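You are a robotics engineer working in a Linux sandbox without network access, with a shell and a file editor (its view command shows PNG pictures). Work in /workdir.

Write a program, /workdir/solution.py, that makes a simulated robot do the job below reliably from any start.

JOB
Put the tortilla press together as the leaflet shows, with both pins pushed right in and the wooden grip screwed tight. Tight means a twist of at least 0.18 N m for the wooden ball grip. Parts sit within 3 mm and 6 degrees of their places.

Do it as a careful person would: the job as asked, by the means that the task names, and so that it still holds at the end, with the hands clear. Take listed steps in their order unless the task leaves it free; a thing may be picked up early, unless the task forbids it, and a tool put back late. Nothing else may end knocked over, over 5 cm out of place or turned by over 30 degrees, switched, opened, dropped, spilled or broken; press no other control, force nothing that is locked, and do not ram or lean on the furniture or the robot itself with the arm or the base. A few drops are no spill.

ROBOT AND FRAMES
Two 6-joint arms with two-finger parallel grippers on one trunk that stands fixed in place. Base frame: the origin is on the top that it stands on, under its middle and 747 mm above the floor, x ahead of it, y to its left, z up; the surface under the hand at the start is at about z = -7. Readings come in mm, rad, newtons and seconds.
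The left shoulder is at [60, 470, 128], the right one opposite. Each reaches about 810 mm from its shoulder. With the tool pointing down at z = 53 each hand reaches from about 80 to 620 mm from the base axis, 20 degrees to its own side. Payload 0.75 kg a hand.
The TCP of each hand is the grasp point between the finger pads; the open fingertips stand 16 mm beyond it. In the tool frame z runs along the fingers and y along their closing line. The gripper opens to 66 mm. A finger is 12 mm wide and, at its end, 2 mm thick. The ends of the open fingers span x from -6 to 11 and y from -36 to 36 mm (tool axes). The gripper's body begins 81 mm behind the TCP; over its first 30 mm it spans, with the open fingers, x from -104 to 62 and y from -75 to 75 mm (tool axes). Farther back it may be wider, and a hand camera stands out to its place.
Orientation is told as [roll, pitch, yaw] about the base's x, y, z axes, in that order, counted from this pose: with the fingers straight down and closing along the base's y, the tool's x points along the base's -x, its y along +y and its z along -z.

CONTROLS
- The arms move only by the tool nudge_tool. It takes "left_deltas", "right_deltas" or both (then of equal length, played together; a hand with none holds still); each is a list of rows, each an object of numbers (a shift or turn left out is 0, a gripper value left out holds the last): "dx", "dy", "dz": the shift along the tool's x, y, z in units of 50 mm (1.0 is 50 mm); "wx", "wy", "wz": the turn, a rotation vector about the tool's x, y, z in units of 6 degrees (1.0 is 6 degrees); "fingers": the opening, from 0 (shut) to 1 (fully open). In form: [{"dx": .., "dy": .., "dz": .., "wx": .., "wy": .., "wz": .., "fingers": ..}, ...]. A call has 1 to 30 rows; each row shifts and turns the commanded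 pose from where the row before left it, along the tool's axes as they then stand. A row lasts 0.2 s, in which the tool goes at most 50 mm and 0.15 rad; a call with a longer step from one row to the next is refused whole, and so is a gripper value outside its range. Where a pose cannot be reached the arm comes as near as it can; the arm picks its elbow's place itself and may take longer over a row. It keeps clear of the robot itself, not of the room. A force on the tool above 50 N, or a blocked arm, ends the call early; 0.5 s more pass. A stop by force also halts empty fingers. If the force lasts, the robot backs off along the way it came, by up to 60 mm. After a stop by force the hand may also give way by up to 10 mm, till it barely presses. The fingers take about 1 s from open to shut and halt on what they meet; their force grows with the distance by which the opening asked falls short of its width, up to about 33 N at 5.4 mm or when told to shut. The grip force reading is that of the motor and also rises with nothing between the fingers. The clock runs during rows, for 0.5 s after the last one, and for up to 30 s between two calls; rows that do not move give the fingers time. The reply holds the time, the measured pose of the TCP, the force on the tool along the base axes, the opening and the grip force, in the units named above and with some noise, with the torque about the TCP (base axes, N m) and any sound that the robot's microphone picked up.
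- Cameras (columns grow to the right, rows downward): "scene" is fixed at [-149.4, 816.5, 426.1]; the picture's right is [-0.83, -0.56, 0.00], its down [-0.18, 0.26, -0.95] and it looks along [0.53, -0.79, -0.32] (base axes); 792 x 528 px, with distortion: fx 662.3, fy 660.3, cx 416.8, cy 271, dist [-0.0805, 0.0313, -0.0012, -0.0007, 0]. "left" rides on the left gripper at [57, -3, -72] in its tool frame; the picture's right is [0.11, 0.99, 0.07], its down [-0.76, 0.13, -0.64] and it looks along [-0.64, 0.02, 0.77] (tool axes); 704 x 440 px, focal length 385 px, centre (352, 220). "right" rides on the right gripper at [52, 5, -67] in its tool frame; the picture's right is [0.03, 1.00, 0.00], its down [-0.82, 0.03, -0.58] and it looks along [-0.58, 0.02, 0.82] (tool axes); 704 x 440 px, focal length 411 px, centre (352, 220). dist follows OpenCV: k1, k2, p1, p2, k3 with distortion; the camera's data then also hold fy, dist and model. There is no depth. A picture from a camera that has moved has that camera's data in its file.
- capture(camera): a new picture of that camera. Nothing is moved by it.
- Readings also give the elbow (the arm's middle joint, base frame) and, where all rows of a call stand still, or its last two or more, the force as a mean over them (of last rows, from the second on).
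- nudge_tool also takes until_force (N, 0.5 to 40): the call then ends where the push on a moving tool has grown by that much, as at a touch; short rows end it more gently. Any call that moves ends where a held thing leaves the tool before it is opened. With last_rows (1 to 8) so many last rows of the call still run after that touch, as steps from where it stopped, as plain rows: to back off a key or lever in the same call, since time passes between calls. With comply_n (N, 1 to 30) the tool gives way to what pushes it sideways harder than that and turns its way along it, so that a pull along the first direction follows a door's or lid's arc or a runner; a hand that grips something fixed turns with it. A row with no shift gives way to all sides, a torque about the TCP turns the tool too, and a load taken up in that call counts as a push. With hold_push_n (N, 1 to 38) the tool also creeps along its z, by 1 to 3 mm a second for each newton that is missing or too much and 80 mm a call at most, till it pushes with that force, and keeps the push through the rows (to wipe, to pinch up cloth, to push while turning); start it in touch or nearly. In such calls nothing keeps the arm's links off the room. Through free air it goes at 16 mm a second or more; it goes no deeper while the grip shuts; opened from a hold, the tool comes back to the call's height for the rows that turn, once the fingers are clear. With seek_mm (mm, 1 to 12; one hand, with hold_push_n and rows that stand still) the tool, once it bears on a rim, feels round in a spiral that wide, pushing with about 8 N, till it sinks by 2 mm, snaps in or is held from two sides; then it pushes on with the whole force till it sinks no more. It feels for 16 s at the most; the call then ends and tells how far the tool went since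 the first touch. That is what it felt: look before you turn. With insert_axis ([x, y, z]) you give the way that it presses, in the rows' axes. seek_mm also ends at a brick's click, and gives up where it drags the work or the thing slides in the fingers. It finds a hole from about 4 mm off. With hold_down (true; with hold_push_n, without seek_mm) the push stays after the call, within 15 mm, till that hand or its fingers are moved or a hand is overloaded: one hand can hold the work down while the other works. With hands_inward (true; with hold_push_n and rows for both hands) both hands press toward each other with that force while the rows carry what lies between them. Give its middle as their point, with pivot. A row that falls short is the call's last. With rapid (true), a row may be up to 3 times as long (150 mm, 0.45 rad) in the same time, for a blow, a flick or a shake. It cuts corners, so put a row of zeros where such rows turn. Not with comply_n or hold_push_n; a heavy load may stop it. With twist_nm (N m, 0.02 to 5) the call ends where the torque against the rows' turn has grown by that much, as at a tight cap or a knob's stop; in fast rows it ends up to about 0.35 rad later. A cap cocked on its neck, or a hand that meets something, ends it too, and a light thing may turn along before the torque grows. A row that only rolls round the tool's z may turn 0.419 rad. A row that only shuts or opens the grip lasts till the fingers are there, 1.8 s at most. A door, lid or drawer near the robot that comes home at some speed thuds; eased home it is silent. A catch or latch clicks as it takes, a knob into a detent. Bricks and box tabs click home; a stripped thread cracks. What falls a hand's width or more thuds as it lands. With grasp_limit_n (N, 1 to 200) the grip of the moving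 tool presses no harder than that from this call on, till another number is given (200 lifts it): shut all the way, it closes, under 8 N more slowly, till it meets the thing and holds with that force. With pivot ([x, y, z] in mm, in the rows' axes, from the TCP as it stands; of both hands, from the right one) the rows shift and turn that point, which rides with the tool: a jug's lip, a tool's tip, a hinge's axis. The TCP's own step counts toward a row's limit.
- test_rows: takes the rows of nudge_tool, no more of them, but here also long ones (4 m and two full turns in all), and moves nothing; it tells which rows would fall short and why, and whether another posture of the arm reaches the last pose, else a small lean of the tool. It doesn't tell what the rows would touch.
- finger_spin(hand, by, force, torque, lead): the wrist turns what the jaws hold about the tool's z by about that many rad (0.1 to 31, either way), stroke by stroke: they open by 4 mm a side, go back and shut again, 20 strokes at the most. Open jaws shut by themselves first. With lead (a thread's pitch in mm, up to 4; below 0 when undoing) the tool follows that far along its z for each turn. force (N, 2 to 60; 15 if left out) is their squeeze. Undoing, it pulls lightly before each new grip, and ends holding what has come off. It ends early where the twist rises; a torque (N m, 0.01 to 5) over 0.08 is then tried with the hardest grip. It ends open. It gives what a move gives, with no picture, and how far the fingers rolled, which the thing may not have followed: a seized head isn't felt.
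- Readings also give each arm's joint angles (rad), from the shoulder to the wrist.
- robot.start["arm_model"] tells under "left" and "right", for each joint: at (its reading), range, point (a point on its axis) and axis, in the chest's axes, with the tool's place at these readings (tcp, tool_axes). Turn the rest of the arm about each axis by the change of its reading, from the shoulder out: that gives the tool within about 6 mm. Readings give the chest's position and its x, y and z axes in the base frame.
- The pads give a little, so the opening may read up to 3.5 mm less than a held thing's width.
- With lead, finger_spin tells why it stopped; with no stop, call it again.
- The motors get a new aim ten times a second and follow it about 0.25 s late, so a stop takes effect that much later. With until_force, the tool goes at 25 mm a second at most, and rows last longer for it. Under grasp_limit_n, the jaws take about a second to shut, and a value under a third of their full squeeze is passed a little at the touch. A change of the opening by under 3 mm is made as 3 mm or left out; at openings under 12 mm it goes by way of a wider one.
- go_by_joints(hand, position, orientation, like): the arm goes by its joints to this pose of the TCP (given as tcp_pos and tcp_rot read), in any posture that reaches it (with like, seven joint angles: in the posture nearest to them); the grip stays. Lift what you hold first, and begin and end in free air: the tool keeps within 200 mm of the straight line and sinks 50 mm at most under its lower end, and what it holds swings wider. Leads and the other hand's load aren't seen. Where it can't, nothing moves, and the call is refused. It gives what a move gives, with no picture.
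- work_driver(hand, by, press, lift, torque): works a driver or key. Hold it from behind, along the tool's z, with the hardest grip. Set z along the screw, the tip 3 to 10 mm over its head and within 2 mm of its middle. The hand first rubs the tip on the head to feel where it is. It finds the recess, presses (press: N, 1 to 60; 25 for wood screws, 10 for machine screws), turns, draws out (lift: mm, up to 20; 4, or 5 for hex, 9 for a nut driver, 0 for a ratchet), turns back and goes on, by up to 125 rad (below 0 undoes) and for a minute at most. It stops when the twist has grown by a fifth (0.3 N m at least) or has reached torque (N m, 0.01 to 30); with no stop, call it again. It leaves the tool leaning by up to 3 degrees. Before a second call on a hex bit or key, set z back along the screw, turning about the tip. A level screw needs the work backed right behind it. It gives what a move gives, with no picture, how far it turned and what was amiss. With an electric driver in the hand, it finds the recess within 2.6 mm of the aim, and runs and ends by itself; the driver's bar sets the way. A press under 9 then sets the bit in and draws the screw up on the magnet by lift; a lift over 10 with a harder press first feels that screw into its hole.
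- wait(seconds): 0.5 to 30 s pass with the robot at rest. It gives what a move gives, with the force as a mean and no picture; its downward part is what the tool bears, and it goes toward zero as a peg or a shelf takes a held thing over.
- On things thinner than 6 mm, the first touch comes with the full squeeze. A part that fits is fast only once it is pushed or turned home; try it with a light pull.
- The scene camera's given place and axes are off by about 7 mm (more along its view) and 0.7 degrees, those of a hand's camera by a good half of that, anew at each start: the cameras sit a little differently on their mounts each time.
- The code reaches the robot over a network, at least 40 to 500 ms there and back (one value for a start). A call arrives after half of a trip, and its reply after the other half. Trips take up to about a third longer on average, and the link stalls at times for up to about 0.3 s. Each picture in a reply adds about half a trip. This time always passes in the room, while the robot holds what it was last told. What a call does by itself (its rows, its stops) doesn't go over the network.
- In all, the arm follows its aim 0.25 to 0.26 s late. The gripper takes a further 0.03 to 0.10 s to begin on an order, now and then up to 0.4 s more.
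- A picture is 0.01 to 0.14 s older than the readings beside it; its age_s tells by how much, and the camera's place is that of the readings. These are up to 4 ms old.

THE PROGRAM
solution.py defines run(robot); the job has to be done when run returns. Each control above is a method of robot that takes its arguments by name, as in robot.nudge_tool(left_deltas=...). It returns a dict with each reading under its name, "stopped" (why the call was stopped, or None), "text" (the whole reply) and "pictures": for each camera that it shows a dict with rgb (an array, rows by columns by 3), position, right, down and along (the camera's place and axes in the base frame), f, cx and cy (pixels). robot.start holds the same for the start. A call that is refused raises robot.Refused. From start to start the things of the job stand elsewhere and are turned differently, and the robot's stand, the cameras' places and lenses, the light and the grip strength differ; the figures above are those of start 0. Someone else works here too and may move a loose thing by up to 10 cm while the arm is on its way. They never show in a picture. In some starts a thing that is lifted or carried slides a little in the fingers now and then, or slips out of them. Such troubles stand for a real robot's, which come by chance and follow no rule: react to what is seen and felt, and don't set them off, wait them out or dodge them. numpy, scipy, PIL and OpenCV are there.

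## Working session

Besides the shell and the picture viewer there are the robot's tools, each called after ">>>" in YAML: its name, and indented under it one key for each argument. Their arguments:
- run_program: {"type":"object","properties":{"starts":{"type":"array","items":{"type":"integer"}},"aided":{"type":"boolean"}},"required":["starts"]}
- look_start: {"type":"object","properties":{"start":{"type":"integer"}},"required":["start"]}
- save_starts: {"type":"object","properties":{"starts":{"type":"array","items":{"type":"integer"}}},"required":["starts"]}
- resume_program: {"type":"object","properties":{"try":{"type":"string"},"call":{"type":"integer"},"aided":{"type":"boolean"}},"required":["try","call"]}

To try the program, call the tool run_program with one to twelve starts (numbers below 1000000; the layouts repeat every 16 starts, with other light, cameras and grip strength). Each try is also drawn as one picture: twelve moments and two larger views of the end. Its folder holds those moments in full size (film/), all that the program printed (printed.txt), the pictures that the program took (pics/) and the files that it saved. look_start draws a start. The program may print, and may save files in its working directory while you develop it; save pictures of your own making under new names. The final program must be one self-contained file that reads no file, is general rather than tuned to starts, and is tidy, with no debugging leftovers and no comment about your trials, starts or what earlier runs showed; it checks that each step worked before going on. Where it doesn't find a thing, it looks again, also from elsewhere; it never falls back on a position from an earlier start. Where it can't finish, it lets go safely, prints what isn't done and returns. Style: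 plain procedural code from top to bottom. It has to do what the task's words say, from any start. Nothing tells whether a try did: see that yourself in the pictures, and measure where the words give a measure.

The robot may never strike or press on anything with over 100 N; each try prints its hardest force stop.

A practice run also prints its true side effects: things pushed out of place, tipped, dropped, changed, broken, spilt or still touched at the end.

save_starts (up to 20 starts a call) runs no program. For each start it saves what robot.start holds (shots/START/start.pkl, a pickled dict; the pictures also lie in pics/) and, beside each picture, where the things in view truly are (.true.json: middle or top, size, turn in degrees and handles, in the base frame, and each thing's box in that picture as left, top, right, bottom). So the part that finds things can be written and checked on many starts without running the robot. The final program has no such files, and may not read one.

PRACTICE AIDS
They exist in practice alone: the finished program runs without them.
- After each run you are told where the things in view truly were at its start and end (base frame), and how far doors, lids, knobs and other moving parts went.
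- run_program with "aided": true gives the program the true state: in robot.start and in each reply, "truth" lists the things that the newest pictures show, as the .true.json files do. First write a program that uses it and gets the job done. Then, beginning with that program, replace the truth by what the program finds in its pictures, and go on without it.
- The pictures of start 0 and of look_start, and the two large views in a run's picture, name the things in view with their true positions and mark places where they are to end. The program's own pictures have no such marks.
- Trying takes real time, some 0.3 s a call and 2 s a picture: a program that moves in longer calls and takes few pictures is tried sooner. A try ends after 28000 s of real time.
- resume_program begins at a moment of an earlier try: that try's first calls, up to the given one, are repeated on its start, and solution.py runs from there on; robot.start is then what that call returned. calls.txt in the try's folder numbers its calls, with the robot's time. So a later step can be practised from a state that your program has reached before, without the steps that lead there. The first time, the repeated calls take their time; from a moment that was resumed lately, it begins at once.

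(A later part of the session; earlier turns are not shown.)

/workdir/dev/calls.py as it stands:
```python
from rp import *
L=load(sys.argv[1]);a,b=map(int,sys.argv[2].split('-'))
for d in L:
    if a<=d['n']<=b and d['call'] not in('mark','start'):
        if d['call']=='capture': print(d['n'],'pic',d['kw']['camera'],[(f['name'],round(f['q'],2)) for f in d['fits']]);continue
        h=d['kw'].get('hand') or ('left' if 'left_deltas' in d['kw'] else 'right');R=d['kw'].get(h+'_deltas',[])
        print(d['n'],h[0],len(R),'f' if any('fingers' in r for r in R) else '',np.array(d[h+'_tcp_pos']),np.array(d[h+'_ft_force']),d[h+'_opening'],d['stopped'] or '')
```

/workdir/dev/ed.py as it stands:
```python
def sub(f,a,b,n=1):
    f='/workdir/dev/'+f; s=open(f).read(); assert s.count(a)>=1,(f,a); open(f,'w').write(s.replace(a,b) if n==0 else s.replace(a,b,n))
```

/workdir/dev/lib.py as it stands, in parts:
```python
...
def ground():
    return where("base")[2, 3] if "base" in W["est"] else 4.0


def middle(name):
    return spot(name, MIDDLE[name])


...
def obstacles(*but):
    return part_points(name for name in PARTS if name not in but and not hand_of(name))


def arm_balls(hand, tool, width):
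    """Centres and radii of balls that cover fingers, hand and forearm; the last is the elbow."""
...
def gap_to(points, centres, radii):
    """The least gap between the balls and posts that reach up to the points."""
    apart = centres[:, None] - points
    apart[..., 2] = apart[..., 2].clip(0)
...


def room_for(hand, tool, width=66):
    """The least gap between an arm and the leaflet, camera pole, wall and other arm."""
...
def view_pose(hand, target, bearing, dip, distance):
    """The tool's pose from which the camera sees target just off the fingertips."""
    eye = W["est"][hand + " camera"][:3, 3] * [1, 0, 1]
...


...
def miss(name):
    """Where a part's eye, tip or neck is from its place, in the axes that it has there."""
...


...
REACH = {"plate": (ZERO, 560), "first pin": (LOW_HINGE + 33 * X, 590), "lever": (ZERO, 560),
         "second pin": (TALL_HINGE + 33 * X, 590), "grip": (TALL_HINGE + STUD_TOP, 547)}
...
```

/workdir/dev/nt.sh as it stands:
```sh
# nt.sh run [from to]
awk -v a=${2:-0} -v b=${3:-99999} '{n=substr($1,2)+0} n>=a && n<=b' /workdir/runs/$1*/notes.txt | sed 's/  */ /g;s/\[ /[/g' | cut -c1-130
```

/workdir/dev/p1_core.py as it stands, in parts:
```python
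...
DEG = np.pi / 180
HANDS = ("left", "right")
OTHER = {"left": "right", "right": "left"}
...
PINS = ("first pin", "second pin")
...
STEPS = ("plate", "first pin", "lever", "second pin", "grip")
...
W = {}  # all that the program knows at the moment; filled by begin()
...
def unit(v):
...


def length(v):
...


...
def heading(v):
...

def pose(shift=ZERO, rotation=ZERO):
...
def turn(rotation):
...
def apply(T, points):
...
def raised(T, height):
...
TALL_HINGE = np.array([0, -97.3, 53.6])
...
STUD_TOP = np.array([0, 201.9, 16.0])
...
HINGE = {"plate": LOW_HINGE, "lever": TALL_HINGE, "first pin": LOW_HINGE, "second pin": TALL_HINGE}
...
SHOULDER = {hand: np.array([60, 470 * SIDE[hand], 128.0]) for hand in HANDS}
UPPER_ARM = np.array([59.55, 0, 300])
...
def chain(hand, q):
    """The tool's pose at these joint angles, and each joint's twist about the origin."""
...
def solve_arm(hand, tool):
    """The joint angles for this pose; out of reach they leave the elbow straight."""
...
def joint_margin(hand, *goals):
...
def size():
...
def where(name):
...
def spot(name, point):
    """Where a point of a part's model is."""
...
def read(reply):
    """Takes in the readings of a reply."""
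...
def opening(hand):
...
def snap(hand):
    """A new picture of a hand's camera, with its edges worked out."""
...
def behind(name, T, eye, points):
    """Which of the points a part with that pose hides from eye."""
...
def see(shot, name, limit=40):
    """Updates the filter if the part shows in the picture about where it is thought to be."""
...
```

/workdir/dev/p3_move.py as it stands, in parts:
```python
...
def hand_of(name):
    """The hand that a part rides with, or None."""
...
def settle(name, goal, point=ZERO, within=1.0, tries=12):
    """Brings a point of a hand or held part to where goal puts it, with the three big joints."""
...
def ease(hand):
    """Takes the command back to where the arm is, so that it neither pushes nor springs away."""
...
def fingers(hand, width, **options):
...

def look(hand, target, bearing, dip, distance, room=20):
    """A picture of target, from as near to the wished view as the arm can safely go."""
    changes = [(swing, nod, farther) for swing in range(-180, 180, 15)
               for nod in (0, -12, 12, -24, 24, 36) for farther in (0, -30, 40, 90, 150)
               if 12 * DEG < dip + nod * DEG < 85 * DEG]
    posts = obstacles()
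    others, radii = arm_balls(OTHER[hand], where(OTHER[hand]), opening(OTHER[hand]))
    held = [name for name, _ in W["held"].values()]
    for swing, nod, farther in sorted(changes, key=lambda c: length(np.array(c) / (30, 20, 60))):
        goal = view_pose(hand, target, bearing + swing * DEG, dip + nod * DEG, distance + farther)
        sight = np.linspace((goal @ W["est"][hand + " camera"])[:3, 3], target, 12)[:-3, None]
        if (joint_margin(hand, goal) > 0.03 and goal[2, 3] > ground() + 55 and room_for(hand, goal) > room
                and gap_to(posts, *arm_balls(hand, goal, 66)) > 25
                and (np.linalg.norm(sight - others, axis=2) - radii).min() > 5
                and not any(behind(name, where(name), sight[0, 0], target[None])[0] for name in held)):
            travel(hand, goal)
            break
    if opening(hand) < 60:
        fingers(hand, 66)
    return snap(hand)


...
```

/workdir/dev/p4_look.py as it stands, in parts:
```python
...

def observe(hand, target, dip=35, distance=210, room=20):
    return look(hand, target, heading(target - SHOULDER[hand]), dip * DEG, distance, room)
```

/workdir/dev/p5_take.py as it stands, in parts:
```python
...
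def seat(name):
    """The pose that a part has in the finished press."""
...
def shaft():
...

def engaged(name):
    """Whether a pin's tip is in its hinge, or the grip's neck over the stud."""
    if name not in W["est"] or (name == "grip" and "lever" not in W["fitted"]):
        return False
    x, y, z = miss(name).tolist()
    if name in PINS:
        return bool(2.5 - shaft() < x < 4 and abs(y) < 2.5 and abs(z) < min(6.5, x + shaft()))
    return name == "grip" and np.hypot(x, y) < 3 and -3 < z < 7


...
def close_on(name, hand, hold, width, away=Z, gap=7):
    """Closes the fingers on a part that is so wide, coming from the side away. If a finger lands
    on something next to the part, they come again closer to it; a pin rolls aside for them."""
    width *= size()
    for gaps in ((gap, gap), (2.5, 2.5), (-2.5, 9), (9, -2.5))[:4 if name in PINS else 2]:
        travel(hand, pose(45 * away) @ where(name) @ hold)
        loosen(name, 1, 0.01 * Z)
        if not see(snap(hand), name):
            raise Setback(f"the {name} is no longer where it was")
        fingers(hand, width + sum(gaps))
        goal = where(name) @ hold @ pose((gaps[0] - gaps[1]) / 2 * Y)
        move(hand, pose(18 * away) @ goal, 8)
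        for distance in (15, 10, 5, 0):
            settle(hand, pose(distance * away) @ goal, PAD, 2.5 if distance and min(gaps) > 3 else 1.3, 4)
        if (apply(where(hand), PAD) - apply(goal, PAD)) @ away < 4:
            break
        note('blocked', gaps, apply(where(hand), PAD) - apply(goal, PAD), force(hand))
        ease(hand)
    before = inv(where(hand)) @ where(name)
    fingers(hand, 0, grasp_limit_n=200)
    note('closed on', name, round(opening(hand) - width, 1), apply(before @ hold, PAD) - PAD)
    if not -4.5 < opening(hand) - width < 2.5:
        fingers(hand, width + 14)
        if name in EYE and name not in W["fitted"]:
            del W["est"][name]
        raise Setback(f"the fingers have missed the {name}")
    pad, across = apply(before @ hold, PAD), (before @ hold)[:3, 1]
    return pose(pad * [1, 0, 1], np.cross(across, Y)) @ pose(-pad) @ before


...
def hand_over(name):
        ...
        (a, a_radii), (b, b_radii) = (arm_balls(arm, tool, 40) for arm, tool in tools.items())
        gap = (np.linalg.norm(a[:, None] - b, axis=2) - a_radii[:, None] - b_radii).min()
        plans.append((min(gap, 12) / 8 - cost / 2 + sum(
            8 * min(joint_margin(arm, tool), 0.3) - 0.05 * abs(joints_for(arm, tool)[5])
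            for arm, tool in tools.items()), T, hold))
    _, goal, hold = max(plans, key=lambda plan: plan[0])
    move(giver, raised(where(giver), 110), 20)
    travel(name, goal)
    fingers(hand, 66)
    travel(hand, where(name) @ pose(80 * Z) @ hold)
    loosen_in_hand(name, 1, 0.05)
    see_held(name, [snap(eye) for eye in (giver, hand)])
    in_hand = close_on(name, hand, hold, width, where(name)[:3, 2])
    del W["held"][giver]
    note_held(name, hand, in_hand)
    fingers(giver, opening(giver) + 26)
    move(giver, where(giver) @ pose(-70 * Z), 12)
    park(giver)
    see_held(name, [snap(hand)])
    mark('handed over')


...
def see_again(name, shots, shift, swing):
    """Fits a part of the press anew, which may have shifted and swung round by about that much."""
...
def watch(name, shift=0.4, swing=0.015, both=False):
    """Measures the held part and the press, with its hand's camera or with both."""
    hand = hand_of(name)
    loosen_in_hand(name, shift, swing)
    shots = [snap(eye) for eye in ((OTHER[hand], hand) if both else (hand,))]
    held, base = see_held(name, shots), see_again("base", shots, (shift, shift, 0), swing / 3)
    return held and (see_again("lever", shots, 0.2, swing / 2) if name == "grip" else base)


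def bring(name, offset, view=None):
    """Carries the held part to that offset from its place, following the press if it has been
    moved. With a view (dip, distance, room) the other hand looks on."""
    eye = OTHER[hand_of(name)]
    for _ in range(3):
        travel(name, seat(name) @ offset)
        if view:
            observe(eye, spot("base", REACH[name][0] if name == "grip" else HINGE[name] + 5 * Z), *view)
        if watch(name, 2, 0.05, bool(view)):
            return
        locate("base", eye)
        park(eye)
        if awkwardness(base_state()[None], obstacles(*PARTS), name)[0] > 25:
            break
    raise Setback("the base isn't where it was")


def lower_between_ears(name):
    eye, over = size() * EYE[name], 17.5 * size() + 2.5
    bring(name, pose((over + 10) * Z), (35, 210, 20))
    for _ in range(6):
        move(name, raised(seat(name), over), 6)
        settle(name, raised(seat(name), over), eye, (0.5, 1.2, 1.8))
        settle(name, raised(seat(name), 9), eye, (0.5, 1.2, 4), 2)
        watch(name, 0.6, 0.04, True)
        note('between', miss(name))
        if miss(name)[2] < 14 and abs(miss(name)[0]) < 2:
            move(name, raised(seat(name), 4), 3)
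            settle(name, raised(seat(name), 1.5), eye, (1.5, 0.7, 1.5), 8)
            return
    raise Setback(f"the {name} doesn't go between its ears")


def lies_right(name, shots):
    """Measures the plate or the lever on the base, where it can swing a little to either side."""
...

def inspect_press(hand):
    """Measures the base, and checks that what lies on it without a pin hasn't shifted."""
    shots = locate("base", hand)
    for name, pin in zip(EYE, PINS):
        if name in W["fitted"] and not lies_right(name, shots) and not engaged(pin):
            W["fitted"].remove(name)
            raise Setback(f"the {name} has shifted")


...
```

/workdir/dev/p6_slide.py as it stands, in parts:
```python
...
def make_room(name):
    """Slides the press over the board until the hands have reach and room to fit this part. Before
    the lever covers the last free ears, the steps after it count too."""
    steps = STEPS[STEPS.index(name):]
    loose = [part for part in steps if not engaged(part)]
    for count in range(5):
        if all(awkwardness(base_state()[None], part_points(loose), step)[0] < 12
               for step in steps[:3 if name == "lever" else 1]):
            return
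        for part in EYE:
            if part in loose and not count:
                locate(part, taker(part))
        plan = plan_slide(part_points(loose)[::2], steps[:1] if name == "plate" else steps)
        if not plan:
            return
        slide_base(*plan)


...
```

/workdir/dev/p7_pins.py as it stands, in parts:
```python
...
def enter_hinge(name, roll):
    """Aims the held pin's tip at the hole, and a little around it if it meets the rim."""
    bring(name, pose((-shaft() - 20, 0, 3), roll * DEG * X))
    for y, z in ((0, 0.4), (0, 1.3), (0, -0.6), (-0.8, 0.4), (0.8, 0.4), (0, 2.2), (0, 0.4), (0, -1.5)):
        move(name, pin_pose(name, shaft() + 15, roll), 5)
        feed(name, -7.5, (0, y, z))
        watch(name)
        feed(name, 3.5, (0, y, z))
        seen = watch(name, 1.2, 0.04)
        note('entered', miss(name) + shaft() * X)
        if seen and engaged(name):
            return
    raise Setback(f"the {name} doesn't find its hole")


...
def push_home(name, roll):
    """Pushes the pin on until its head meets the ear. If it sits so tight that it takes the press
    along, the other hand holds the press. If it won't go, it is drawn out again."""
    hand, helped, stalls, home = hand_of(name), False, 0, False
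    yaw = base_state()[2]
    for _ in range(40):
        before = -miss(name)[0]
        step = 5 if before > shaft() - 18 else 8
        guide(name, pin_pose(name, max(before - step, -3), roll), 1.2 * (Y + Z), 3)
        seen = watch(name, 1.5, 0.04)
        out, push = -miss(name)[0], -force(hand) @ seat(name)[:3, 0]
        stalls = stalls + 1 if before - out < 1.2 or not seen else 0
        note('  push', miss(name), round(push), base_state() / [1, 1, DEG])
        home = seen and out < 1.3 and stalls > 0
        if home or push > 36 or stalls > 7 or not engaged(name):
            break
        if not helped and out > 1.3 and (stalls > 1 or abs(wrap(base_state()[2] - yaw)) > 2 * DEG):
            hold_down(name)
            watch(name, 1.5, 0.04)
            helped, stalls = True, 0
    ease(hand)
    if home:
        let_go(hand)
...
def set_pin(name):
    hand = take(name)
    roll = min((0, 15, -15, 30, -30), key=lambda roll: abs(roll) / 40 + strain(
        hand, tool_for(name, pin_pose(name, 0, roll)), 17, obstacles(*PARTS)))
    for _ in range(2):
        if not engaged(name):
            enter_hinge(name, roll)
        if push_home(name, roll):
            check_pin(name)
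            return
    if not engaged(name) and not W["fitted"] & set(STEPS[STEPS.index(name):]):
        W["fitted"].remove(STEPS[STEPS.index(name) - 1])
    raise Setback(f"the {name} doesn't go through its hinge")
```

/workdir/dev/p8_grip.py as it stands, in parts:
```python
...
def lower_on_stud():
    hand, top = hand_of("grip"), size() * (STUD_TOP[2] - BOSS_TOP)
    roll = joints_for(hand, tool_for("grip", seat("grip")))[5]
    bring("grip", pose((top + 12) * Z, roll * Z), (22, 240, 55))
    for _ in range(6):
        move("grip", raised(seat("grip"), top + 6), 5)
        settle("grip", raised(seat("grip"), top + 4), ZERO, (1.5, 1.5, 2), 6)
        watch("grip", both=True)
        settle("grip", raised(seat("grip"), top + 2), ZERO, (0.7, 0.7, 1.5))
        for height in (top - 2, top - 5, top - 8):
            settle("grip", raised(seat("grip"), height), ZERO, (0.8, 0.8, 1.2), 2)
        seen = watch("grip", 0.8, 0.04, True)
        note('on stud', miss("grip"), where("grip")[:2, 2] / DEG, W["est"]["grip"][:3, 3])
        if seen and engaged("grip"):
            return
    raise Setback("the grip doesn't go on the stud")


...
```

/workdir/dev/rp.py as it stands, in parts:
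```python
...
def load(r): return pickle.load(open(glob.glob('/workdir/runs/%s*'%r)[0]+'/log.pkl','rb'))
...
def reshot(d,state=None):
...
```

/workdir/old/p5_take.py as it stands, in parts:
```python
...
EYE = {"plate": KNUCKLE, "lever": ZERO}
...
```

View /tmp/m.png

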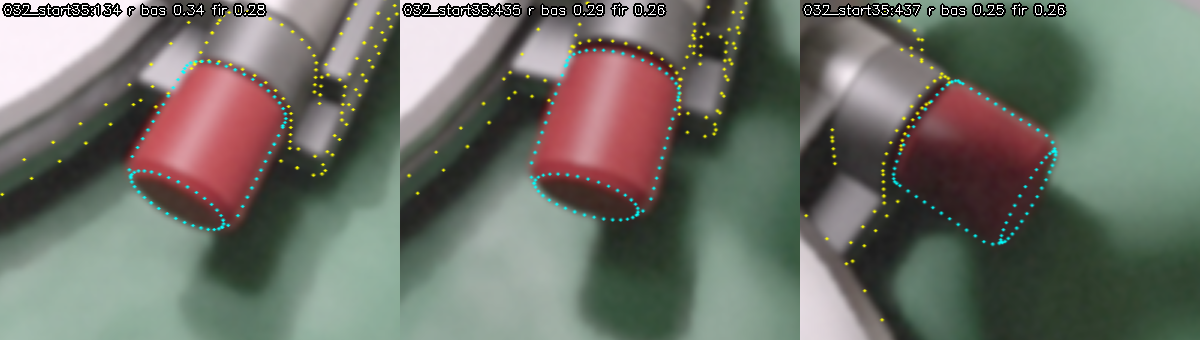

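```bash
cd /workdir/dev; sh nt.sh 032_start34 335 570| grep -v "located base" | grep -v "lies\|held t" | cut -c1-100;  python3 rp.py 2.5 032_start36:258,275,287,296,313,328
```

```text
[340] located grip True [21.1 7.6 1.5] [0. -0. 1.] [0.49, 0.52]
[350] closed on grip -1.20 [-0.2 -0. -0.4]
[357] not seen 356 grip 0.00
[357] not seen 356 base 0.00
[357] not seen 356 lever 0.00
[363] not seen 362 grip 0.00
[363] not seen 362 base 0.00
[363] not seen 362 lever 0.00
[377] not seen 376 grip 0.00
[377] not seen 376 base 0.00
[377] not seen 376 lever 0.00
[377] on stud [0.1 -0.5 2.3] [1.2 1.6] [-0.9 0.1 30.5]
[377] == on stud t=593
[382] not seen 382 base 0.00
[382] not seen 382 lever 0.00
[382] not seen 382 grip 0.00
[383] stroke True [-0.3 -0.7 2.6] [244.4 63.4 -113. ]
[395] not seen 395 base 0.00
[395] not seen 395 lever 0.00
[395] not seen 395 grip 0.00
[396] stroke True [-0.2 -0.6 1.4] [244.2 63.9 -113.1]
[404] not seen 404 base 0.00
[404] not seen 404 lever 0.00
[404] not seen 404 grip 0.00
[405] stroke True [-0.4 -0.4 0.3] [244.5 63.9 -113.1]
[416] twist 17 0.04 0.07
[421] twist 24 0.05 0.07
[424] not seen 424 base 0.00
[424] not seen 424 lever 0.00
[424] not seen 424 grip 0.00
[425] stroke True [-0.4 -0.1 -1.4] [244.6 64. -113.1]
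[436] twist 17 0.04 0.07
[441] twist 24 0.04 0.07
[444] not seen 444 base 0.00
[444] not seen 444 lever 0.00
[444] not seen 444 grip 0.00
[445] == setback t=701
[456] == base known t=722
[464] located grip True [-0.9 0.4 0.6] [0. 0. 1.] [0.43, 0.39]
[474] closed on grip -1.00 [-0.4 0.3 -1.2]
[475] == on stud t=751
[480] not seen 480 base 0.00
[480] not seen 480 lever 0.00
[480] not seen 480 grip 0.00
[481] stroke True [-0.4 -0.2 -1.7] [245.9 64.2 -113.4]
[489] ! stopped in row 4 (left hand): the torque grew by the amount asked; the commanded pose is now
[494] twist 17 0.27 0.06
[499] twist 24 0.31 0.06
[502] not seen 502 base 0.00
[502] not seen 502 lever 0.00
[502] not seen 502 grip 0.00
[503] == setback t=784
[513] == base known t=803
[523] located grip True [-0.3 0.4 -0.4] [-0. 0. 1.] [0.45, 0.43]
[536] closed on grip -1.00 [0.5 -0.4 -1.3]
[537] == on stud t=843
[539] ! stopped in row 2 (left hand): the torque grew by the amount asked; the commanded pose is now
[542] not seen 542 base 0.00
[542] not seen 542 lever 0.00
[542] not seen 542 grip 0.00
[543] stroke False [-0.1 0.2 -1.8] [245.2 64.6 -113.7]
[554] ! stopped in row 2 (left hand): the torque grew by the amount asked; the commanded pose is now
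[559] twist 17 0.34 0.05
[562] not seen 562 base 0.00
[562] not seen 562 lever 0.00
[562] not seen 562 grip 0.00
[563] stroke False [-0. 0.3 -2.9] [245.2 64.6 -114.1]
[564] == grip t=871
[569] in line plate 1.64
[569] in line lever 12.51
```

View /tmp/m.png

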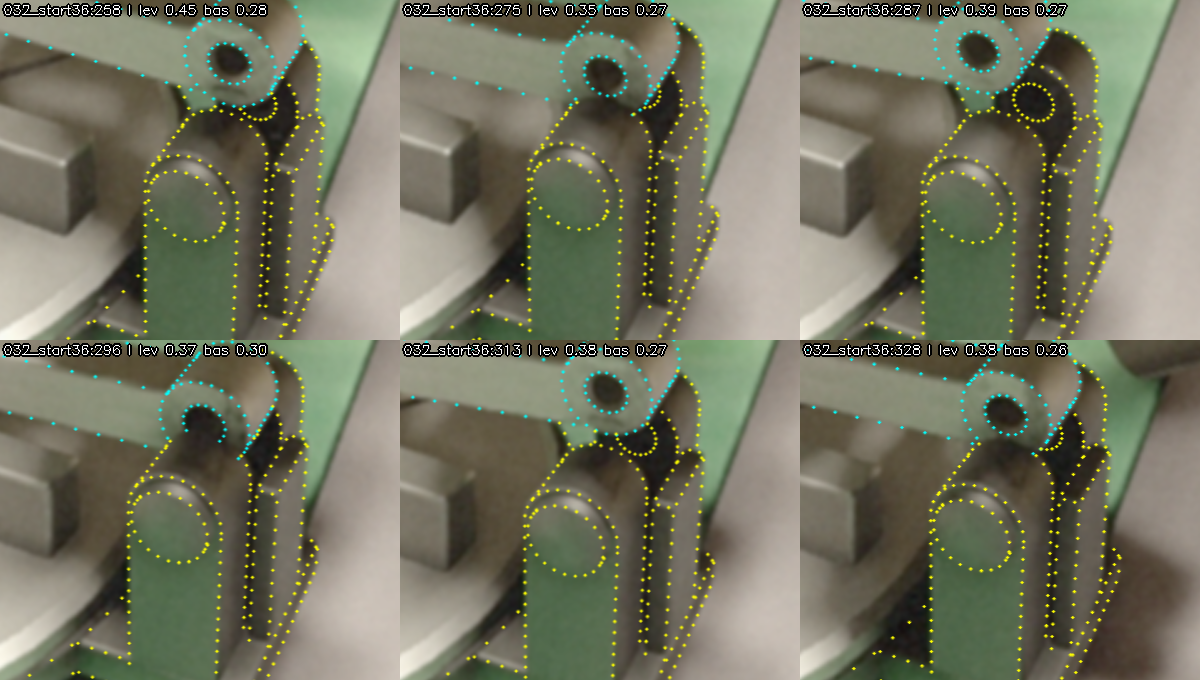

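```bash
cd /workdir/dev; python3 rp.py 0.66 032_start36:259,276,297,258,92,91; python3 calls.py 032_start36 259-297 | cut -c1-80; cat > /tmp/a.py <<'E'
import sys;sys.path.insert(0,'/workdir/dev')
from rp import *
from collections import Counter
for r,n in (('032_start36',523),('032_start34',356)):
    d=[d for d in load(r) if d['call']=='capture' and d['n']==n][0]; reshot(d); hand='right'
    target=spot('base',REACH['grip'][0]); bearing=heading(target-SHOULDER[hand]); posts=obstacles()
    others, radii = arm_balls(OTHER[hand], where(OTHER[hand]), opening(OTHER[hand])); c=Counter()
    print(target,miss('grip'),spot('lever',STUD_TOP))
    for swing,nod,far in product(range(-180,180,15),(0,12,24,36),(0,-30,40,90,150)):
        goal=view_pose(hand,target,bearing+swing*DEG,(22+nod)*DEG,240+far)
        sight = np.linspace((goal @ W["est"][hand + " camera"])[:3, 3], target, 12)[:-3, None]
        c[tuple(map(int,(joint_margin(hand, goal) > 0.03, goal[2, 3] > ground() + 55, room_for(hand, goal) > 55, gap_to(posts, *arm_balls(hand, goal, 66)) > 25,(np.linalg.norm(sight - others, axis=2) - radii).min() > 5, not behind('grip', where('grip'), sight[0, 0], target[None])[0])))]+=1
    print([(k,v) for k,v in c.items() if sum(k)>=5])
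E
python3 /tmp/a.py
```

```text
259 pic right [('lever', 0.6), ('base', 0.0)]
260 r 2  [292.8  43.6  93.6] [-1.1  1.9 -1.4] 15.3 
261 r 2  [292.9  42.8  92.9] [ 1.7  9.2 -1.6] 15.3 
262 r 2  [293.3  41.9  91.9] [ 0.5  7.2 -2.6] 15.3 
263 r 2  [293.7  40.9  90.7] [ 3.3 13.8 -2.5] 15.3 
264 r 2  [295.5  39.4  92.8] [ 2.7 13.5 -3. ] 15.3 
265 r 1  [300.8  36.1  93.4] [ 0.  -1.2 -3. ] 15.3 
266 r 3  [301.9  36.5  97.4] [-1.6 -7.4 -3.3] 15.3 
267 r 4  [297.1  40.2  95.6] [-3.  -7.1 -2.8] 15.3 
268 r 1  [297.1  40.6  91.4] [3.2 5.4 0.8] 15.3 
269 r 2  [295.   39.5  91.4] [ 2.5  6.7 -1.1] 15.3 
270 r 2  [295.   39.8  91.4] [ 0.6  0.  -4.4] 15.3 
271 r 2  [294.5  42.8  95. ] [ 2.9  9.7 -1.2] 15.3 
272 r 1  [293.9  41.3  92.4] [ 4.1 10.2 -2.5] 15.3 
273 r 5  [294.1  42.2  91.1] [-2.8 -7.8 -3.1] 15.3 
274 r 5  [295.6  42.3  85.3] [-2.2 -4.9 -1.4] 15.3 
275 pic left [('lever', 0.35), ('base', 0.27)]
276 pic right [('lever', 0.58), ('base', 0.0)]
277 r 3  [294.2  42.2  90.1] [ 3.1 13.2 -3.9] 15.3 
278 r 3  [293.9  41.6  93.9] [ 3.4 12.5 -3. ] 15.3 
279 r 1  [294.1  40.7  95.2] [ 4.3 13.9 -2.5] 15.3 
280 r 1  [294.2  39.8  95.6] [ 3.  12.5 -4.1] 15.3 
281 r 1  [294.1  39.6  95.6] [-0.3  0.8 -4.3] 15.3 
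282 r 1  [294.1  39.6  95.6] [ 0.1  5.1 -2. ] 15.3 
283 r 1  [294.1  39.6  95.6] [-1.1  1.2 -3.3] 15.3 
284 r 1  [295.7  39.2  96.4] [-2.8 -2.2 -2.9] 15.3 
285 r 6  [301.1  37.6  93.6] [-2.6 -4.9  0.1] 15.3 
286 r 6  [301.5  38.5  85.2] [-1.7 -7.7 -1.5] 15.3 
287 pic left [('lever', 0.39), ('base', 0.27)]
288 pic right [('lever', 0.59), ('base', 0.0)]
289 r 4  [296.2  39.1  92. ] [ 3.7  9.5 -0.4] 15.3 
290 r 2  [293.4  41.2  93.4] [-1.9 -5.2 -4.2] 15.3 
291 r 1  [293.7  42.8  94. ] [-0.8 -2.  -1.8] 15.3 
292 r 1  [293.7  42.8  94. ] [ 0.5  2.1 -1.9] 15.3 
293 r 1  [294.2  41.9  94. ] [-1.2  0.2 -3.7] 15.3 
294 r 5  [295.4  43.7  91.9] [-2.  -5.1 -2.6] 15.3 
295 r 4  [295.3  42.9  82.9] [-1.9 -1.  -1.1] 15.3 
296 pic left [('lever', 0.37), ('base', 0.3)]
297 pic right [('lever', 0.63), ('base', 0.0)]
[399.9  38.2  80.3] [ 0.6  4.1 11. ] [399.3  37.9  80. ]
[((1, 1, 1, 1, 1, 0), 40)]
[341.6  22.1  77.9] [-0.4  0.3 14.1] [340.2  19.8  77.4]
[((1, 1, 1, 1, 1, 0), 25)]
```

View /tmp/m.png

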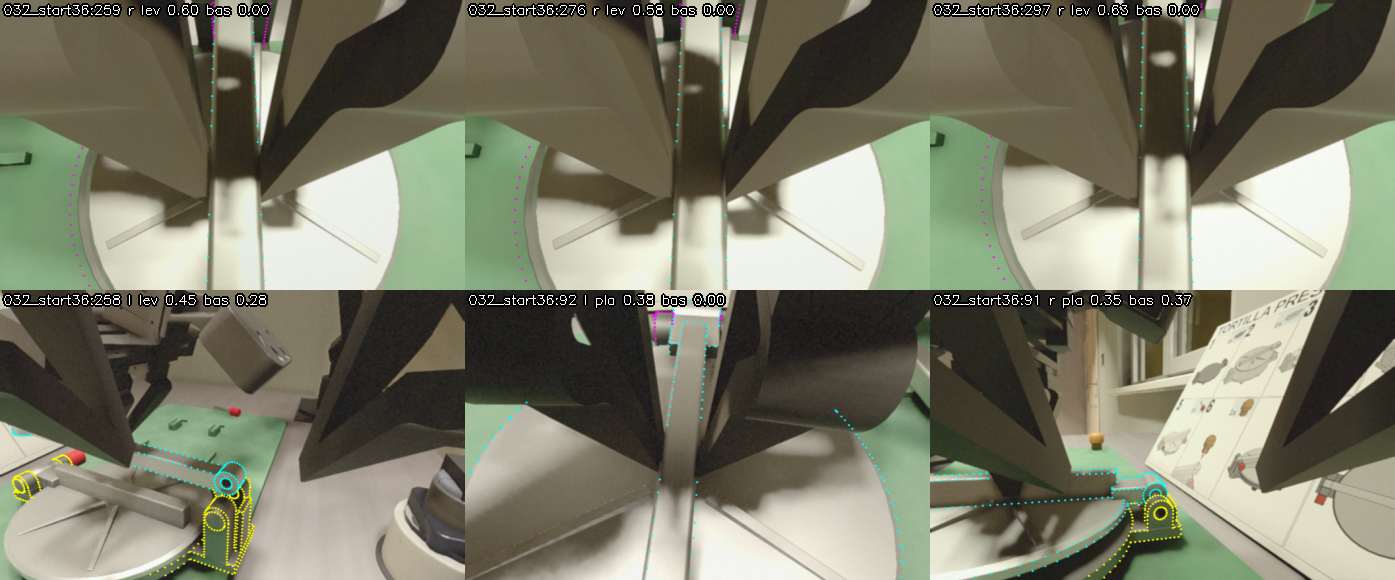

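```bash
cd /workdir/dev; cat o_fric.py; cat > o_j.py <<'E'
from rp import *
def track(run):
    L=load(run); st=L[0]['start']
    def tool(r,h): return pose(r[h+"_tcp_pos"],Rotation.from_euler("xyz",r[h+"_tcp_rot"]).as_rotvec())@turn(np.pi*Y)
    cmd={h:tool(st,h) for h in HANDS}; out=[]
    for d in L[1:]:
        if d['call']!='nudge_tool': continue
        h='left' if 'left_deltas' in d['kw'] else 'right'
        for r in d['kw'][h+'_deltas']:
            cmd[h]=cmd[h]@pose(50*np.array([r.get(k,0) for k in('dx','dy','dz')]),6*DEG*np.array([r.get(k,0) for k in('wx','wy','wz')]))
        rs='commanded pose is now' in d['text']
        if rs: cmd[h]=tool(d,h)
        out.append((d['n'],h,solve_arm(h,cmd[h]),solve_arm(h,tool(d,h)),np.array(d[h+'_ft_force']),len(d['kw'][h+'_deltas']),rs,d))
    return out
if __name__=='__main__':
    a,b=map(int,sys.argv[2].split('-')); q0={}
    for n,h,c,q,f,k,_,d in track(sys.argv[1]):
        if a<=n<=b:
            q0.setdefault(h,q); print(n,h[0],k,'cmd',(1000*(c-q0[h]))[:3],'q',1000*(q-q0[h]),'c-q',(1000*(c-q)).round())
E
python3 o_j.py 032_start36 259-297
```

```text
from rp import *
def series(r,h):
    L=load(r)
    def meas(d): return pose(d[h+"_tcp_pos"],Rotation.from_euler("xyz", d[h+"_tcp_rot"]).as_rotvec())@turn(np.pi*Y)
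    aim=meas(L[0]['start']);q0=a0=solve_arm(h,aim);S=[]
    for d in L:
        if d['call']!='nudge_tool': continue
        R=d['kw'].get(h+'_deltas',[])
        for r in R: aim=aim@pose(50*np.array([r.get(k,0) for k in('dx','dy','dz')]),6*DEG*np.array([r.get(k,0) for k in('wx','wy','wz')]))
        if d['stopped']: aim=meas(d)
        q,a=solve_arm(h,meas(d)),solve_arm(h,aim)
        if R: S.append((d['n'],len(R),q,(a-q)*1000,(q-q0)*1000,(a-a0)*1000,np.array(d[h+'_joint angles'])))
        q0,a0=q,a
    return S
if __name__=='__main__':
  a,b=map(int,sys.argv[3].split('-'))
  for n,k,q,e,dq,da,j in series(sys.argv[1],sys.argv[2]):
    if a<=n<=b: print(n,k,' | '.join('%5.1f %5.1f %5.1f'%(da[i],dq[i],e[i]) for i in (0,1,2,4)))
  print(q)
260 r 2 cmd [ -9.4 -13.1  18.3] q [0. 0. 0. 0. 0. 0.] c-q [ -9. -13.  18.  13. -15.  -9.]
261 r 2 cmd [-14.9 -34.4  28.5] q [-1.5 -0.8  3.3  2.6 -0.2 -1.2] c-q [-13. -34.  25.  10. -15.  -8.]
262 r 2 cmd [-19.7 -42.2  35.5] q [-3.2 -0.7  6.   3.9 -0.1 -2.2] c-q [-17. -41.  29.   9. -15.  -7.]
263 r 2 cmd [-23.6 -48.2  39.7] q [-6.7 -0.9  9.2 10.5 -0.4 -1.9] c-q [-17. -47.  31.   3. -15.  -7.]
264 r 2 cmd [-26.6 -53.8  42.3] q [-10.9  -7.4  14.1  11.2  -1.6  -5.5] c-q [-16. -46.  28.   2. -14.  -4.]
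265 r 1 cmd [-26.5 -38.1  32.5] q [-21.5  -8.   13.1  10.6   3.4 -11.3] c-q [ -5. -30.  19.   3. -19.   2.]
266 r 3 cmd [-16.9 -29.7  23.3] q [-22.4  -9.2   2.4   8.7  11.1 -14.8] c-q [  5. -20.  21.   4. -27.   6.]
267 r 4 cmd [ -6.  -21.   16.2] q [-10.4  -3.   -2.1   3.6   8.9 -11.7] c-q [  4. -18.  18.   9. -24.   3.]
268 r 1 cmd [ -3.1 -18.9  25.4] q [-10.2  -0.9   8.3   3.4  -4.5  -6.5] c-q [  7. -18.  17.   9. -11.  -2.]
269 r 2 cmd [ -0.8 -39.3  32.4] q [-6.9 -1.5  9.2  2.5  4.3 -9.9] c-q [  6. -38.  23.  10. -20.   1.]
270 r 2 cmd [  0.2 -43.8  20. ] q [-6.9 -2.  10.1  2.9  1.9 -9.8] c-q [  7. -42.  10.   9. -18.   1.]
271 r 2 cmd [  0.7 -46.4  16.2] q [ -4.3  -3.3   1.    2.9  -0.8 -10. ] c-q [  5. -43.  15.   9. -15.   1.]
272 r 1 cmd [ -6.4 -48.9  28. ] q [ -4.4  -4.2  11.    3.4  -3.2 -11.6] c-q [ -2. -45.  17.   9. -13.   3.]
273 r 5 cmd [ -9.  -13.7  14.6] q [ -4.6   4.2  -0.5   4.8   2.9 -12.8] c-q [ -4. -18.  15.   8. -18.   4.]
274 r 5 cmd [-11.2   2.2   9.7] q [ -7.8  14.2   0.2   6.7  -3.5 -13.5] c-q [ -3. -12.  10.   6. -12.   5.]
277 r 3 cmd [  9.7 -59.6  65.2] q [  6.2  -9.2  33.7 -28.9 -28.5   6.2] c-q [  3. -50.  31.  -1. -20.   3.]
278 r 3 cmd [  1.4 -70.4  72.1] q [  6.3 -18.5  38.2 -28.9 -28.3   6.8] c-q [ -5. -52.  34.  -1. -20.   2.]
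279 r 1 cmd [ -2.  -73.8  75.7] q [  6.  -24.6  45.2 -30.7 -31.1   9. ] c-q [ -8. -49.  31.   1. -17.  -1.]
280 r 1 cmd [ -4.1 -75.3  77.7] q [  5.6 -32.7  59.1 -32.1 -41.   10.5] c-q [-10. -43.  19.   3.  -7.  -2.]
281 r 1 cmd [ -5.5 -61.6  68.3] q [  5.9 -32.   57.8 -32.6 -38.6  13.5] c-q [-11. -30.  10.   3. -10.  -5.]
282 r 1 cmd [ -7.1 -56.1  64.4] q [  5.8 -32.3  58.3 -32.5 -39.1  12.5] c-q [-13. -24.   6.   3.  -9.  -4.]
283 r 1 cmd [ -8.7 -53.9  61.4] q [  5.9 -32.   57.8 -32.6 -38.6  13.5] c-q [-15. -22.   4.   3. -10.  -5.]
284 r 1 cmd [-10.3 -52.5  58.9] q [  2.8 -32.5  56.  -32.1 -38.1  13.6] c-q [-13. -20.   3.   3. -10.  -5.]
285 r 6 cmd [-10.2 -28.7  52.8] q [ -6.2 -23.3  49.  -35.  -35.7   8. ] c-q [ -4.  -5.   4.   6. -13.   0.]
286 r 6 cmd [ -0.9 -10.2  47.9] q [ -6.   -2.1  38.1 -36.1 -32.5   7.6] c-q [  5.  -8.  10.   7. -16.   1.]
289 r 4 cmd [ 36.3 -51.2  71.3] q [  28.7  -17.9   60.3 -112.5  -34.5   51.3] c-q [  8. -33.  11.   1. -14.  12.]
290 r 2 cmd [ 39.3 -35.8  53.7] q [  35.1  -18.1   56.5 -113.9  -33.8   53.2] c-q [  4. -18.  -3.   2. -15.  10.]
291 r 1 cmd [ 32.8 -29.8  47.9] q [  35.6  -18.1   55.  -114.7  -40.1   54.2] c-q [ -3. -12.  -7.   3.  -8.   9.]
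292 r 1 cmd [ 30.3 -45.1  58.2] q [  35.3  -16.6   52.  -113.8  -37.2   57. ] c-q [ -5. -29.   6.   3. -12.   6.]
293 r 1 cmd [ 28.  -51.   62.3] q [  33.9  -16.7   52.  -113.2  -34.1   56.4] c-q [ -6. -34.  10.   2. -15.   7.]
294 r 5 cmd [ 27.  -15.8  47.3] q [  33.8   -5.7   39.7 -116.2  -32.9   60.1] c-q [ -7. -10.   8.   5. -15.   3.]
295 r 4 cmd [26.3 -4.7 58.2] q [  32.9   10.3   39.4 -114.3  -32.2   64.7] c-q [ -7. -15.  19.   3. -16.  -2.]
```

```bash
cd /workdir/dev; cat > /tmp/a.py <<'E'
import sys;sys.path.insert(0,'/workdir/dev')
from o_j import *
for run in '031_start32 031_start39 031_start43 032_start44 032_start33 032_start34 032_start35 032_start36 032_start37'.split():
    T=track(run)
    for h in HANDS:
        S=[t for t in T if t[1]==h]; out=''
        for j in range(3):
            A=[];y=[]
            for a,b in zip(S,S[1:]):
                dq=b[3][j]-a[3][j]; dc=b[2][j]-a[2][j]
                if abs(dq)>0.012 and dq*dc>0 and not b[6] and (b[7][h+'_opening']>18) and abs(b[2][j]-b[3][j])<.06:
                    q=b[3]; tool=chain(h,q)[0]; w=apply(tool,-150*Z)-SHOULDER[h]; r=length(w[:2])/500
                    el=(turn(q[1]*Y)[:3,:3]@UPPER_ARM)[0]
                    g=[1,r,(length(w[:2])-el)/300][j]; s=np.sign(dq)
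                    A.append([s,s*g,g] if j==1 else [s,1]); y.append(1000*(b[2][j]-b[3][j]))
            A,y=np.array(A),np.array(y); k=np.ones(len(y),bool)
            for _ in range(4):
                c=np.linalg.lstsq(A[k],y[k],rcond=None)[0]; e=y-A@c; k=abs(e)<2.5*e[k].std()
            out+=' | %s sd %.1f'%(c.round(1),e[k].std())
        print(run[-2:],h[0],out)
E
python3 /tmp/a.py
```

```text
32 l  | [4.6 3.8] sd 2.4 | [ -9.   27.5 -19.3] sd 6.3 | [ 9.9 -2.7] sd 7.1
32 r  | [ 3.8 -1.3] sd 2.0 | [ 3.3  9.6 -9.2] sd 4.7 | [7.5 0.1] sd 4.5
39 l  | [6.2 8.2] sd 3.8 | [ -5.4  24.1 -18.4] sd 7.4 | [7.2 3.4] sd 7.0
39 r  | [ 3.1 -0.2] sd 3.5 | [-4.5 17.7 -4.9] sd 5.9 | [ 7.5 -4.1] sd 5.7
43 l  | [4.5 0.9] sd 4.5 | [ -8.1  27.5 -15.2] sd 6.7 | [ 6.7 -0.7] sd 8.6
43 r  | [ 1.7 -0.6] sd 3.9 | [1.5 8.4 2.4] sd 8.8 | [6.2 2.4] sd 12.1
44 l  | [4.5 4.8] sd 2.9 | [  2.5   8.3 -16.2] sd 6.0 | [ 9.5 -0.9] sd 4.5
44 r  | [ 4.2 -0. ] sd 3.8 | [ 0.6 11.9 -6.1] sd 6.4 | [ 9.  -6.5] sd 4.9
33 l  | [ 1.  -4.7] sd 4.6 | [-4.2 20.9  0.2] sd 4.3 | [10.8 -5.2] sd 5.3
33 r  | [ 3.  -1.7] sd 3.1 | [ 1.9  9.5 -7.7] sd 5.3 | [6.9 2. ] sd 7.1
34 l  | [1.8 1.8] sd 4.9 | [ 3.2 12.3 -3.1] sd 7.6 | [10.1 -4.9] sd 7.1
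34 r  | [ 4.2 -2.1] sd 3.1 | [  9.1   2.8 -18.3] sd 7.8 | [9.  4.7] sd 10.7
35 l  | [ 0.5 -4.4] sd 5.3 | [-13.5  27.6   1.8] sd 8.3 | [ 8.5 -8.8] sd 8.0
35 r  | [ 4.7 -0.2] sd 4.1 | [-8.1 22.1 -5.2] sd 4.9 | [10.8 -5.2] sd 5.3
36 l  | [3.1 1.5] sd 5.2 | [-11.   29.6  -3.2] sd 7.0 | [11.2 -2.8] sd 11.2
36 r  | [4.4 0.3] sd 5.0 | [ 6.4  2.6 -2.7] sd 7.6 | [ 7.2 -0.1] sd 9.5
37 l  | [4.6 3.7] sd 4.1 | [ -6.4  22.4 -15.5] sd 6.2 | [ 7.9 -9.9] sd 7.4
37 r  | [5.2 1.1] sd 4.9 | [-2.7 18.7 -7.6] sd 5.1 | [ 8.8 -1.3] sd 4.3
```

```bash
cd /workdir/dev; for s in 44 33; do sh nt.sh 032_start$s | grep "located.*pin\|not seen.*pin\|setback\|blocked\|between\|entered\|slid" ; done;  sh nt.sh 032_start37 | grep "between\|entered\|slid\|twist"; sh nt.sh 032_start34 | grep "between\|entered\|slid"
```

```text
[68] between [-1.2 0.3 9.5]
[90] slide [272.2 -4.3 4.7] 467 ('right', -98, 6, array([238.4, 62.3]), -82) 87
[119] slid [225.3 68.6 -78.2]
[119] slide [225.3 68.6 -78.2] 120 ('left', 102, 8, array([245.3, 38.6]), -108) 8
[150] slid [243.3 36.3 -107.3]
[154] located first pin True [-6.6 4.9 6.1] [-0.1 -0. 1. ] [0.38, 0.28]
[157] not seen 157 first pin 0.06
[157] == setback t=303
[172] located first pin True [-49.6 -24.5 1.3] [-0.1 0. 1. ] [0.31, 0.52]
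[176] located first pin True [-0. 0.2 -0.7] [-0.1 -0. 1. ] [0.31, 0.31]
[205] entered [4.2 0.3 -0.4]
[295] between [-0.4 -0.9 10.8]
[307] located second pin True [-10.3 -0. 6. ] [0. -0. 1.] [0.42, 0.41]
[334] entered [4.1 0.1 -0.8]
[527] == setback t=914
[543] located first pin True [0.2 0.6 -0.3] [0.1 -0. 1. ] [0.41, 0.38]
[58] between [-0.1 0.2 11.5]
[73] slide [334.7 67.2 -87.9] 168 ('left', -95, 8, array([294.7, 97.2]), -113) 27
[105] slid [294.2 97.7 -113. ]
[109] located first pin True [-14.2 10.3 7.6] [0. 0. 1.] [0.43, 0.22]
[139] entered [4.7 0.1 1.8]
[169] slide [295.2 99.6 -111.6] 79 ('left', -95, 8, array([305.2, 39.6]), -82) 23
[201] slid [302.9 39.3 -80.5]
[201] slide [302.9 39.3 -80.5] 17 None 17
[236] between [-1.7 -0.2 12.2]
[241] slide [303.2 40.5 -80.7] 42 None 42
[247] located second pin True [132.5 -3.8 0.9] [-0. 0. 1.] [0.3, 0.3]
[251] located second pin True [-0.4 1.2 -0.7] [0. -0. 1.] [0.37, 0.35]
[254] not seen 254 second pin 0.05
[254] == setback t=495
[264] slide [302.5 40.4 -80.8] 41 ('right', -95, 7, array([302.2, 57.9]), -94) 0
[293] slid [301.7 57.7 -94.6]
[298] located second pin True [-46. 65.8 -0.9] [0. 0. 1.] [0.33, 0.3]
[302] located second pin True [-0.6 -0.3 -0.4] [0. 0. 1.] [0.29, 0.27]
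[335] entered [5.1 -0.3 1.5]
[52] between [1.1 -0.1 12.8]
[68] slide [251.7 -51.8 -72.3] 151 ('left', -89, 8, array([201.7, 8.2]), -107) 4
[102] slid [203. 5.1 -108.2]
[135] entered [3.3 0.3 0.2]
[202] between [0. 1. 9.3]
[290] entered [-0.4 -0.1 0.3]
[303] entered [4.2 1.1 -0.6]
[432] twist 17 0.06 0.05
[437] twist 24 0.06 0.05
[442] twist 200 0.12 0.05
[447] twist 200 0.16 0.05
[460] twist 17 0.18 0.05
[465] twist 24 0.44 0.05
[93] between [1.3 -0.9 8.3]
[108] slide [254.5 40.5 -100.1] 49 ('left', -96, 7, array([245.6, 57.9]), -109) 0
[140] slid [244.4 56.2 -110.1]
[173] entered [3.6 0. 0.6]
[246] between [-1. 0.5 8.8]
[291] entered [3.5 -0.3 0.3]
```

```bash
cd /workdir/dev; cat > /tmp/e.py <<'E'
import sys;sys.path.insert(0,'/workdir/dev')
from ed import sub
sub('p5_take.py','''def engaged(name):
    """Whether a pin's tip is in its hinge, or the grip's neck over the stud."""''','''def engaged(name, within=7):
    """Whether a pin's tip is in its hinge, or the grip's neck over the stud."""''')
sub('p5_take.py','''        return bool(2.5 - shaft() < x < 4 and abs(y) < 2.5 and abs(z) < min(6.5, x + shaft()))
    return name == "grip" and np.hypot(x, y) < 3 and -3 < z < 7''','''        return bool(2.5 - shaft() < x < 8 and abs(y) < within and np.hypot(y, z) < min(9, x + shaft()))
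    return bool(name == "grip" and np.hypot(x, y) < within and -12 < z < 7)''')
sub('p7_pins.py','if seen and engaged(name):','if seen and engaged(name, 2.5):')
sub('p8_grip.py','if seen and engaged("grip"):','if seen and engaged("grip", 3):')
sub('p7_pins.py','''    along, the other hand holds the press. If it won't go, it is drawn out again."""
    hand, helped, stalls, home = hand_of(name), False, 0, False
''','''    along, the other hand holds the press. If it sticks half way, it is drawn out again."""
    hand, helped, stalls = hand_of(name), False, 0
''')
sub('p7_pins.py','''        home = seen and out < 1.3 and stalls > 0
        if home or push > 36 or stalls > 7 or not engaged(name):''','''        if (seen and out < 1.3 and (stalls or before < 0.5)) or push > 36 or stalls > 6 or not engaged(name):''')
sub('p7_pins.py','''    ease(hand)
    if home:''','''    home = engaged(name) and out < 10
    ease(hand)
    if home:''')
sub('p5_take.py','''    for name, pin in zip(EYE, PINS):
        if name in W["fitted"] and not lies_right(name, shots) and not engaged(pin):
            W["fitted"].remove(name)''','''    for name, pin in zip(EYE, PINS):
        if name in W["fitted"] and not lies_right(name, shots) and on_top(name) and not engaged(pin):
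            W["fitted"].remove(name)''')
sub('p5_take.py','''def inspect_press(hand):''','''def on_top(name):
    """Whether no later part has been fitted yet."""
    return not W["fitted"] & set(STEPS[STEPS.index(name) + 1:])


def inspect_press(hand):''')
sub('p7_pins.py','''    if not engaged(name) and not W["fitted"] & set(STEPS[STEPS.index(name):]):''','''    if not engaged(name) and on_top(name):''')
sub('p6_slide.py','''    steps = STEPS[STEPS.index(name):]
''','''    steps = [step for step in STEPS if step not in W["fitted"]]
''')
sub('p6_slide.py','''step)[0] < 12
''','''step)[0] < 12 + 50 * engaged(name)
''')
sub('p5_take.py','''    return held and (see_again("lever", shots, 0.2, swing / 2) if name == "grip" else base)
''','''    if name == "lever":
        see(shots[-1], "plate")
    return held and (see_again("lever", shots, 0.2, swing / 2) if name == "grip" else base)


def look_on(name, hand):
    """Brings the free hand's camera to where it sees the held part meet the press."""
    target = spot("base", TALL_HINGE + STUD_TOP * Y if name == "grip" else HINGE[name] + 5 * Z)
    ahead = unit(target - SHOULDER[hand])
    if name == "grip":
        aim_camera(hand, target, heading(ahead), 22 * DEG, 240, 55)
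    else:
        aim_camera(hand, target, heading(ahead + 0.8 * unit(middle("base") - target)), 42 * DEG, 210)
''')
sub('p5_take.py','''def bring(name, offset, view=None):
    """Carries the held part to that offset from its place, following the press if it has been
    moved. With a view (dip, distance, room) the other hand looks on."""''','''def bring(name, offset):
    """Carries the held part to that offset from its place, following the press if it has been moved."""''')
sub('p5_take.py','''        if view:
            observe(eye, spot("base", REACH[name][0] if name == "grip" else HINGE[name] + 5 * Z), *view)
        if watch(name, 2, 0.05, bool(view)):''','''        if name not in PINS:
            look_on(name, eye)
        if watch(name, 2, 0.05, name not in PINS):''')
sub('p5_take.py','17.5 * size() + 2.5\n    bring(name, pose((over + 10) * Z), (35, 210, 20))','17.5 * size() + 4.5\n    bring(name, pose((over + 12) * Z))')
sub('p5_take.py','''        settle(name, raised(seat(name), 9), eye, (0.5, 1.2, 4), 2)''','''        settle(name, raised(seat(name), 8), eye, (0.5, 1.2, 3.5), 3)''')
sub('p5_take.py','if miss(name)[2] < 14 and abs(miss(name)[0]) < 2:','if length(miss(name)[1:]) < 14 and abs(miss(name)[0]) < 3:')
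sub('p8_grip.py',', roll * Z), (22, 240, 55))',', roll * Z))')
s=open('/workdir/dev/p4_look.py').read(); open('/workdir/dev/p4_look.py','w').write(s[:s.index('\n\ndef observe')])
sub('p3_move.py','''def look(hand, target, bearing, dip, distance, room=20):
    """A picture of target, from as near to the wished view as the arm can safely go."""''','''def aim_camera(hand, target, bearing, dip, distance, room=20):
    """Goes as near to the wished view of target as the arm safely can."""''')
sub('p3_move.py','''        fingers(hand, 66)
    return snap(hand)
''','''        fingers(hand, 66)


def look(hand, *view):
    aim_camera(hand, *view)
    return snap(hand)
''')
E
python3 /tmp/e.py; python3 build.py; grep -n "observe" p*.py
```

```text
(no output)
```

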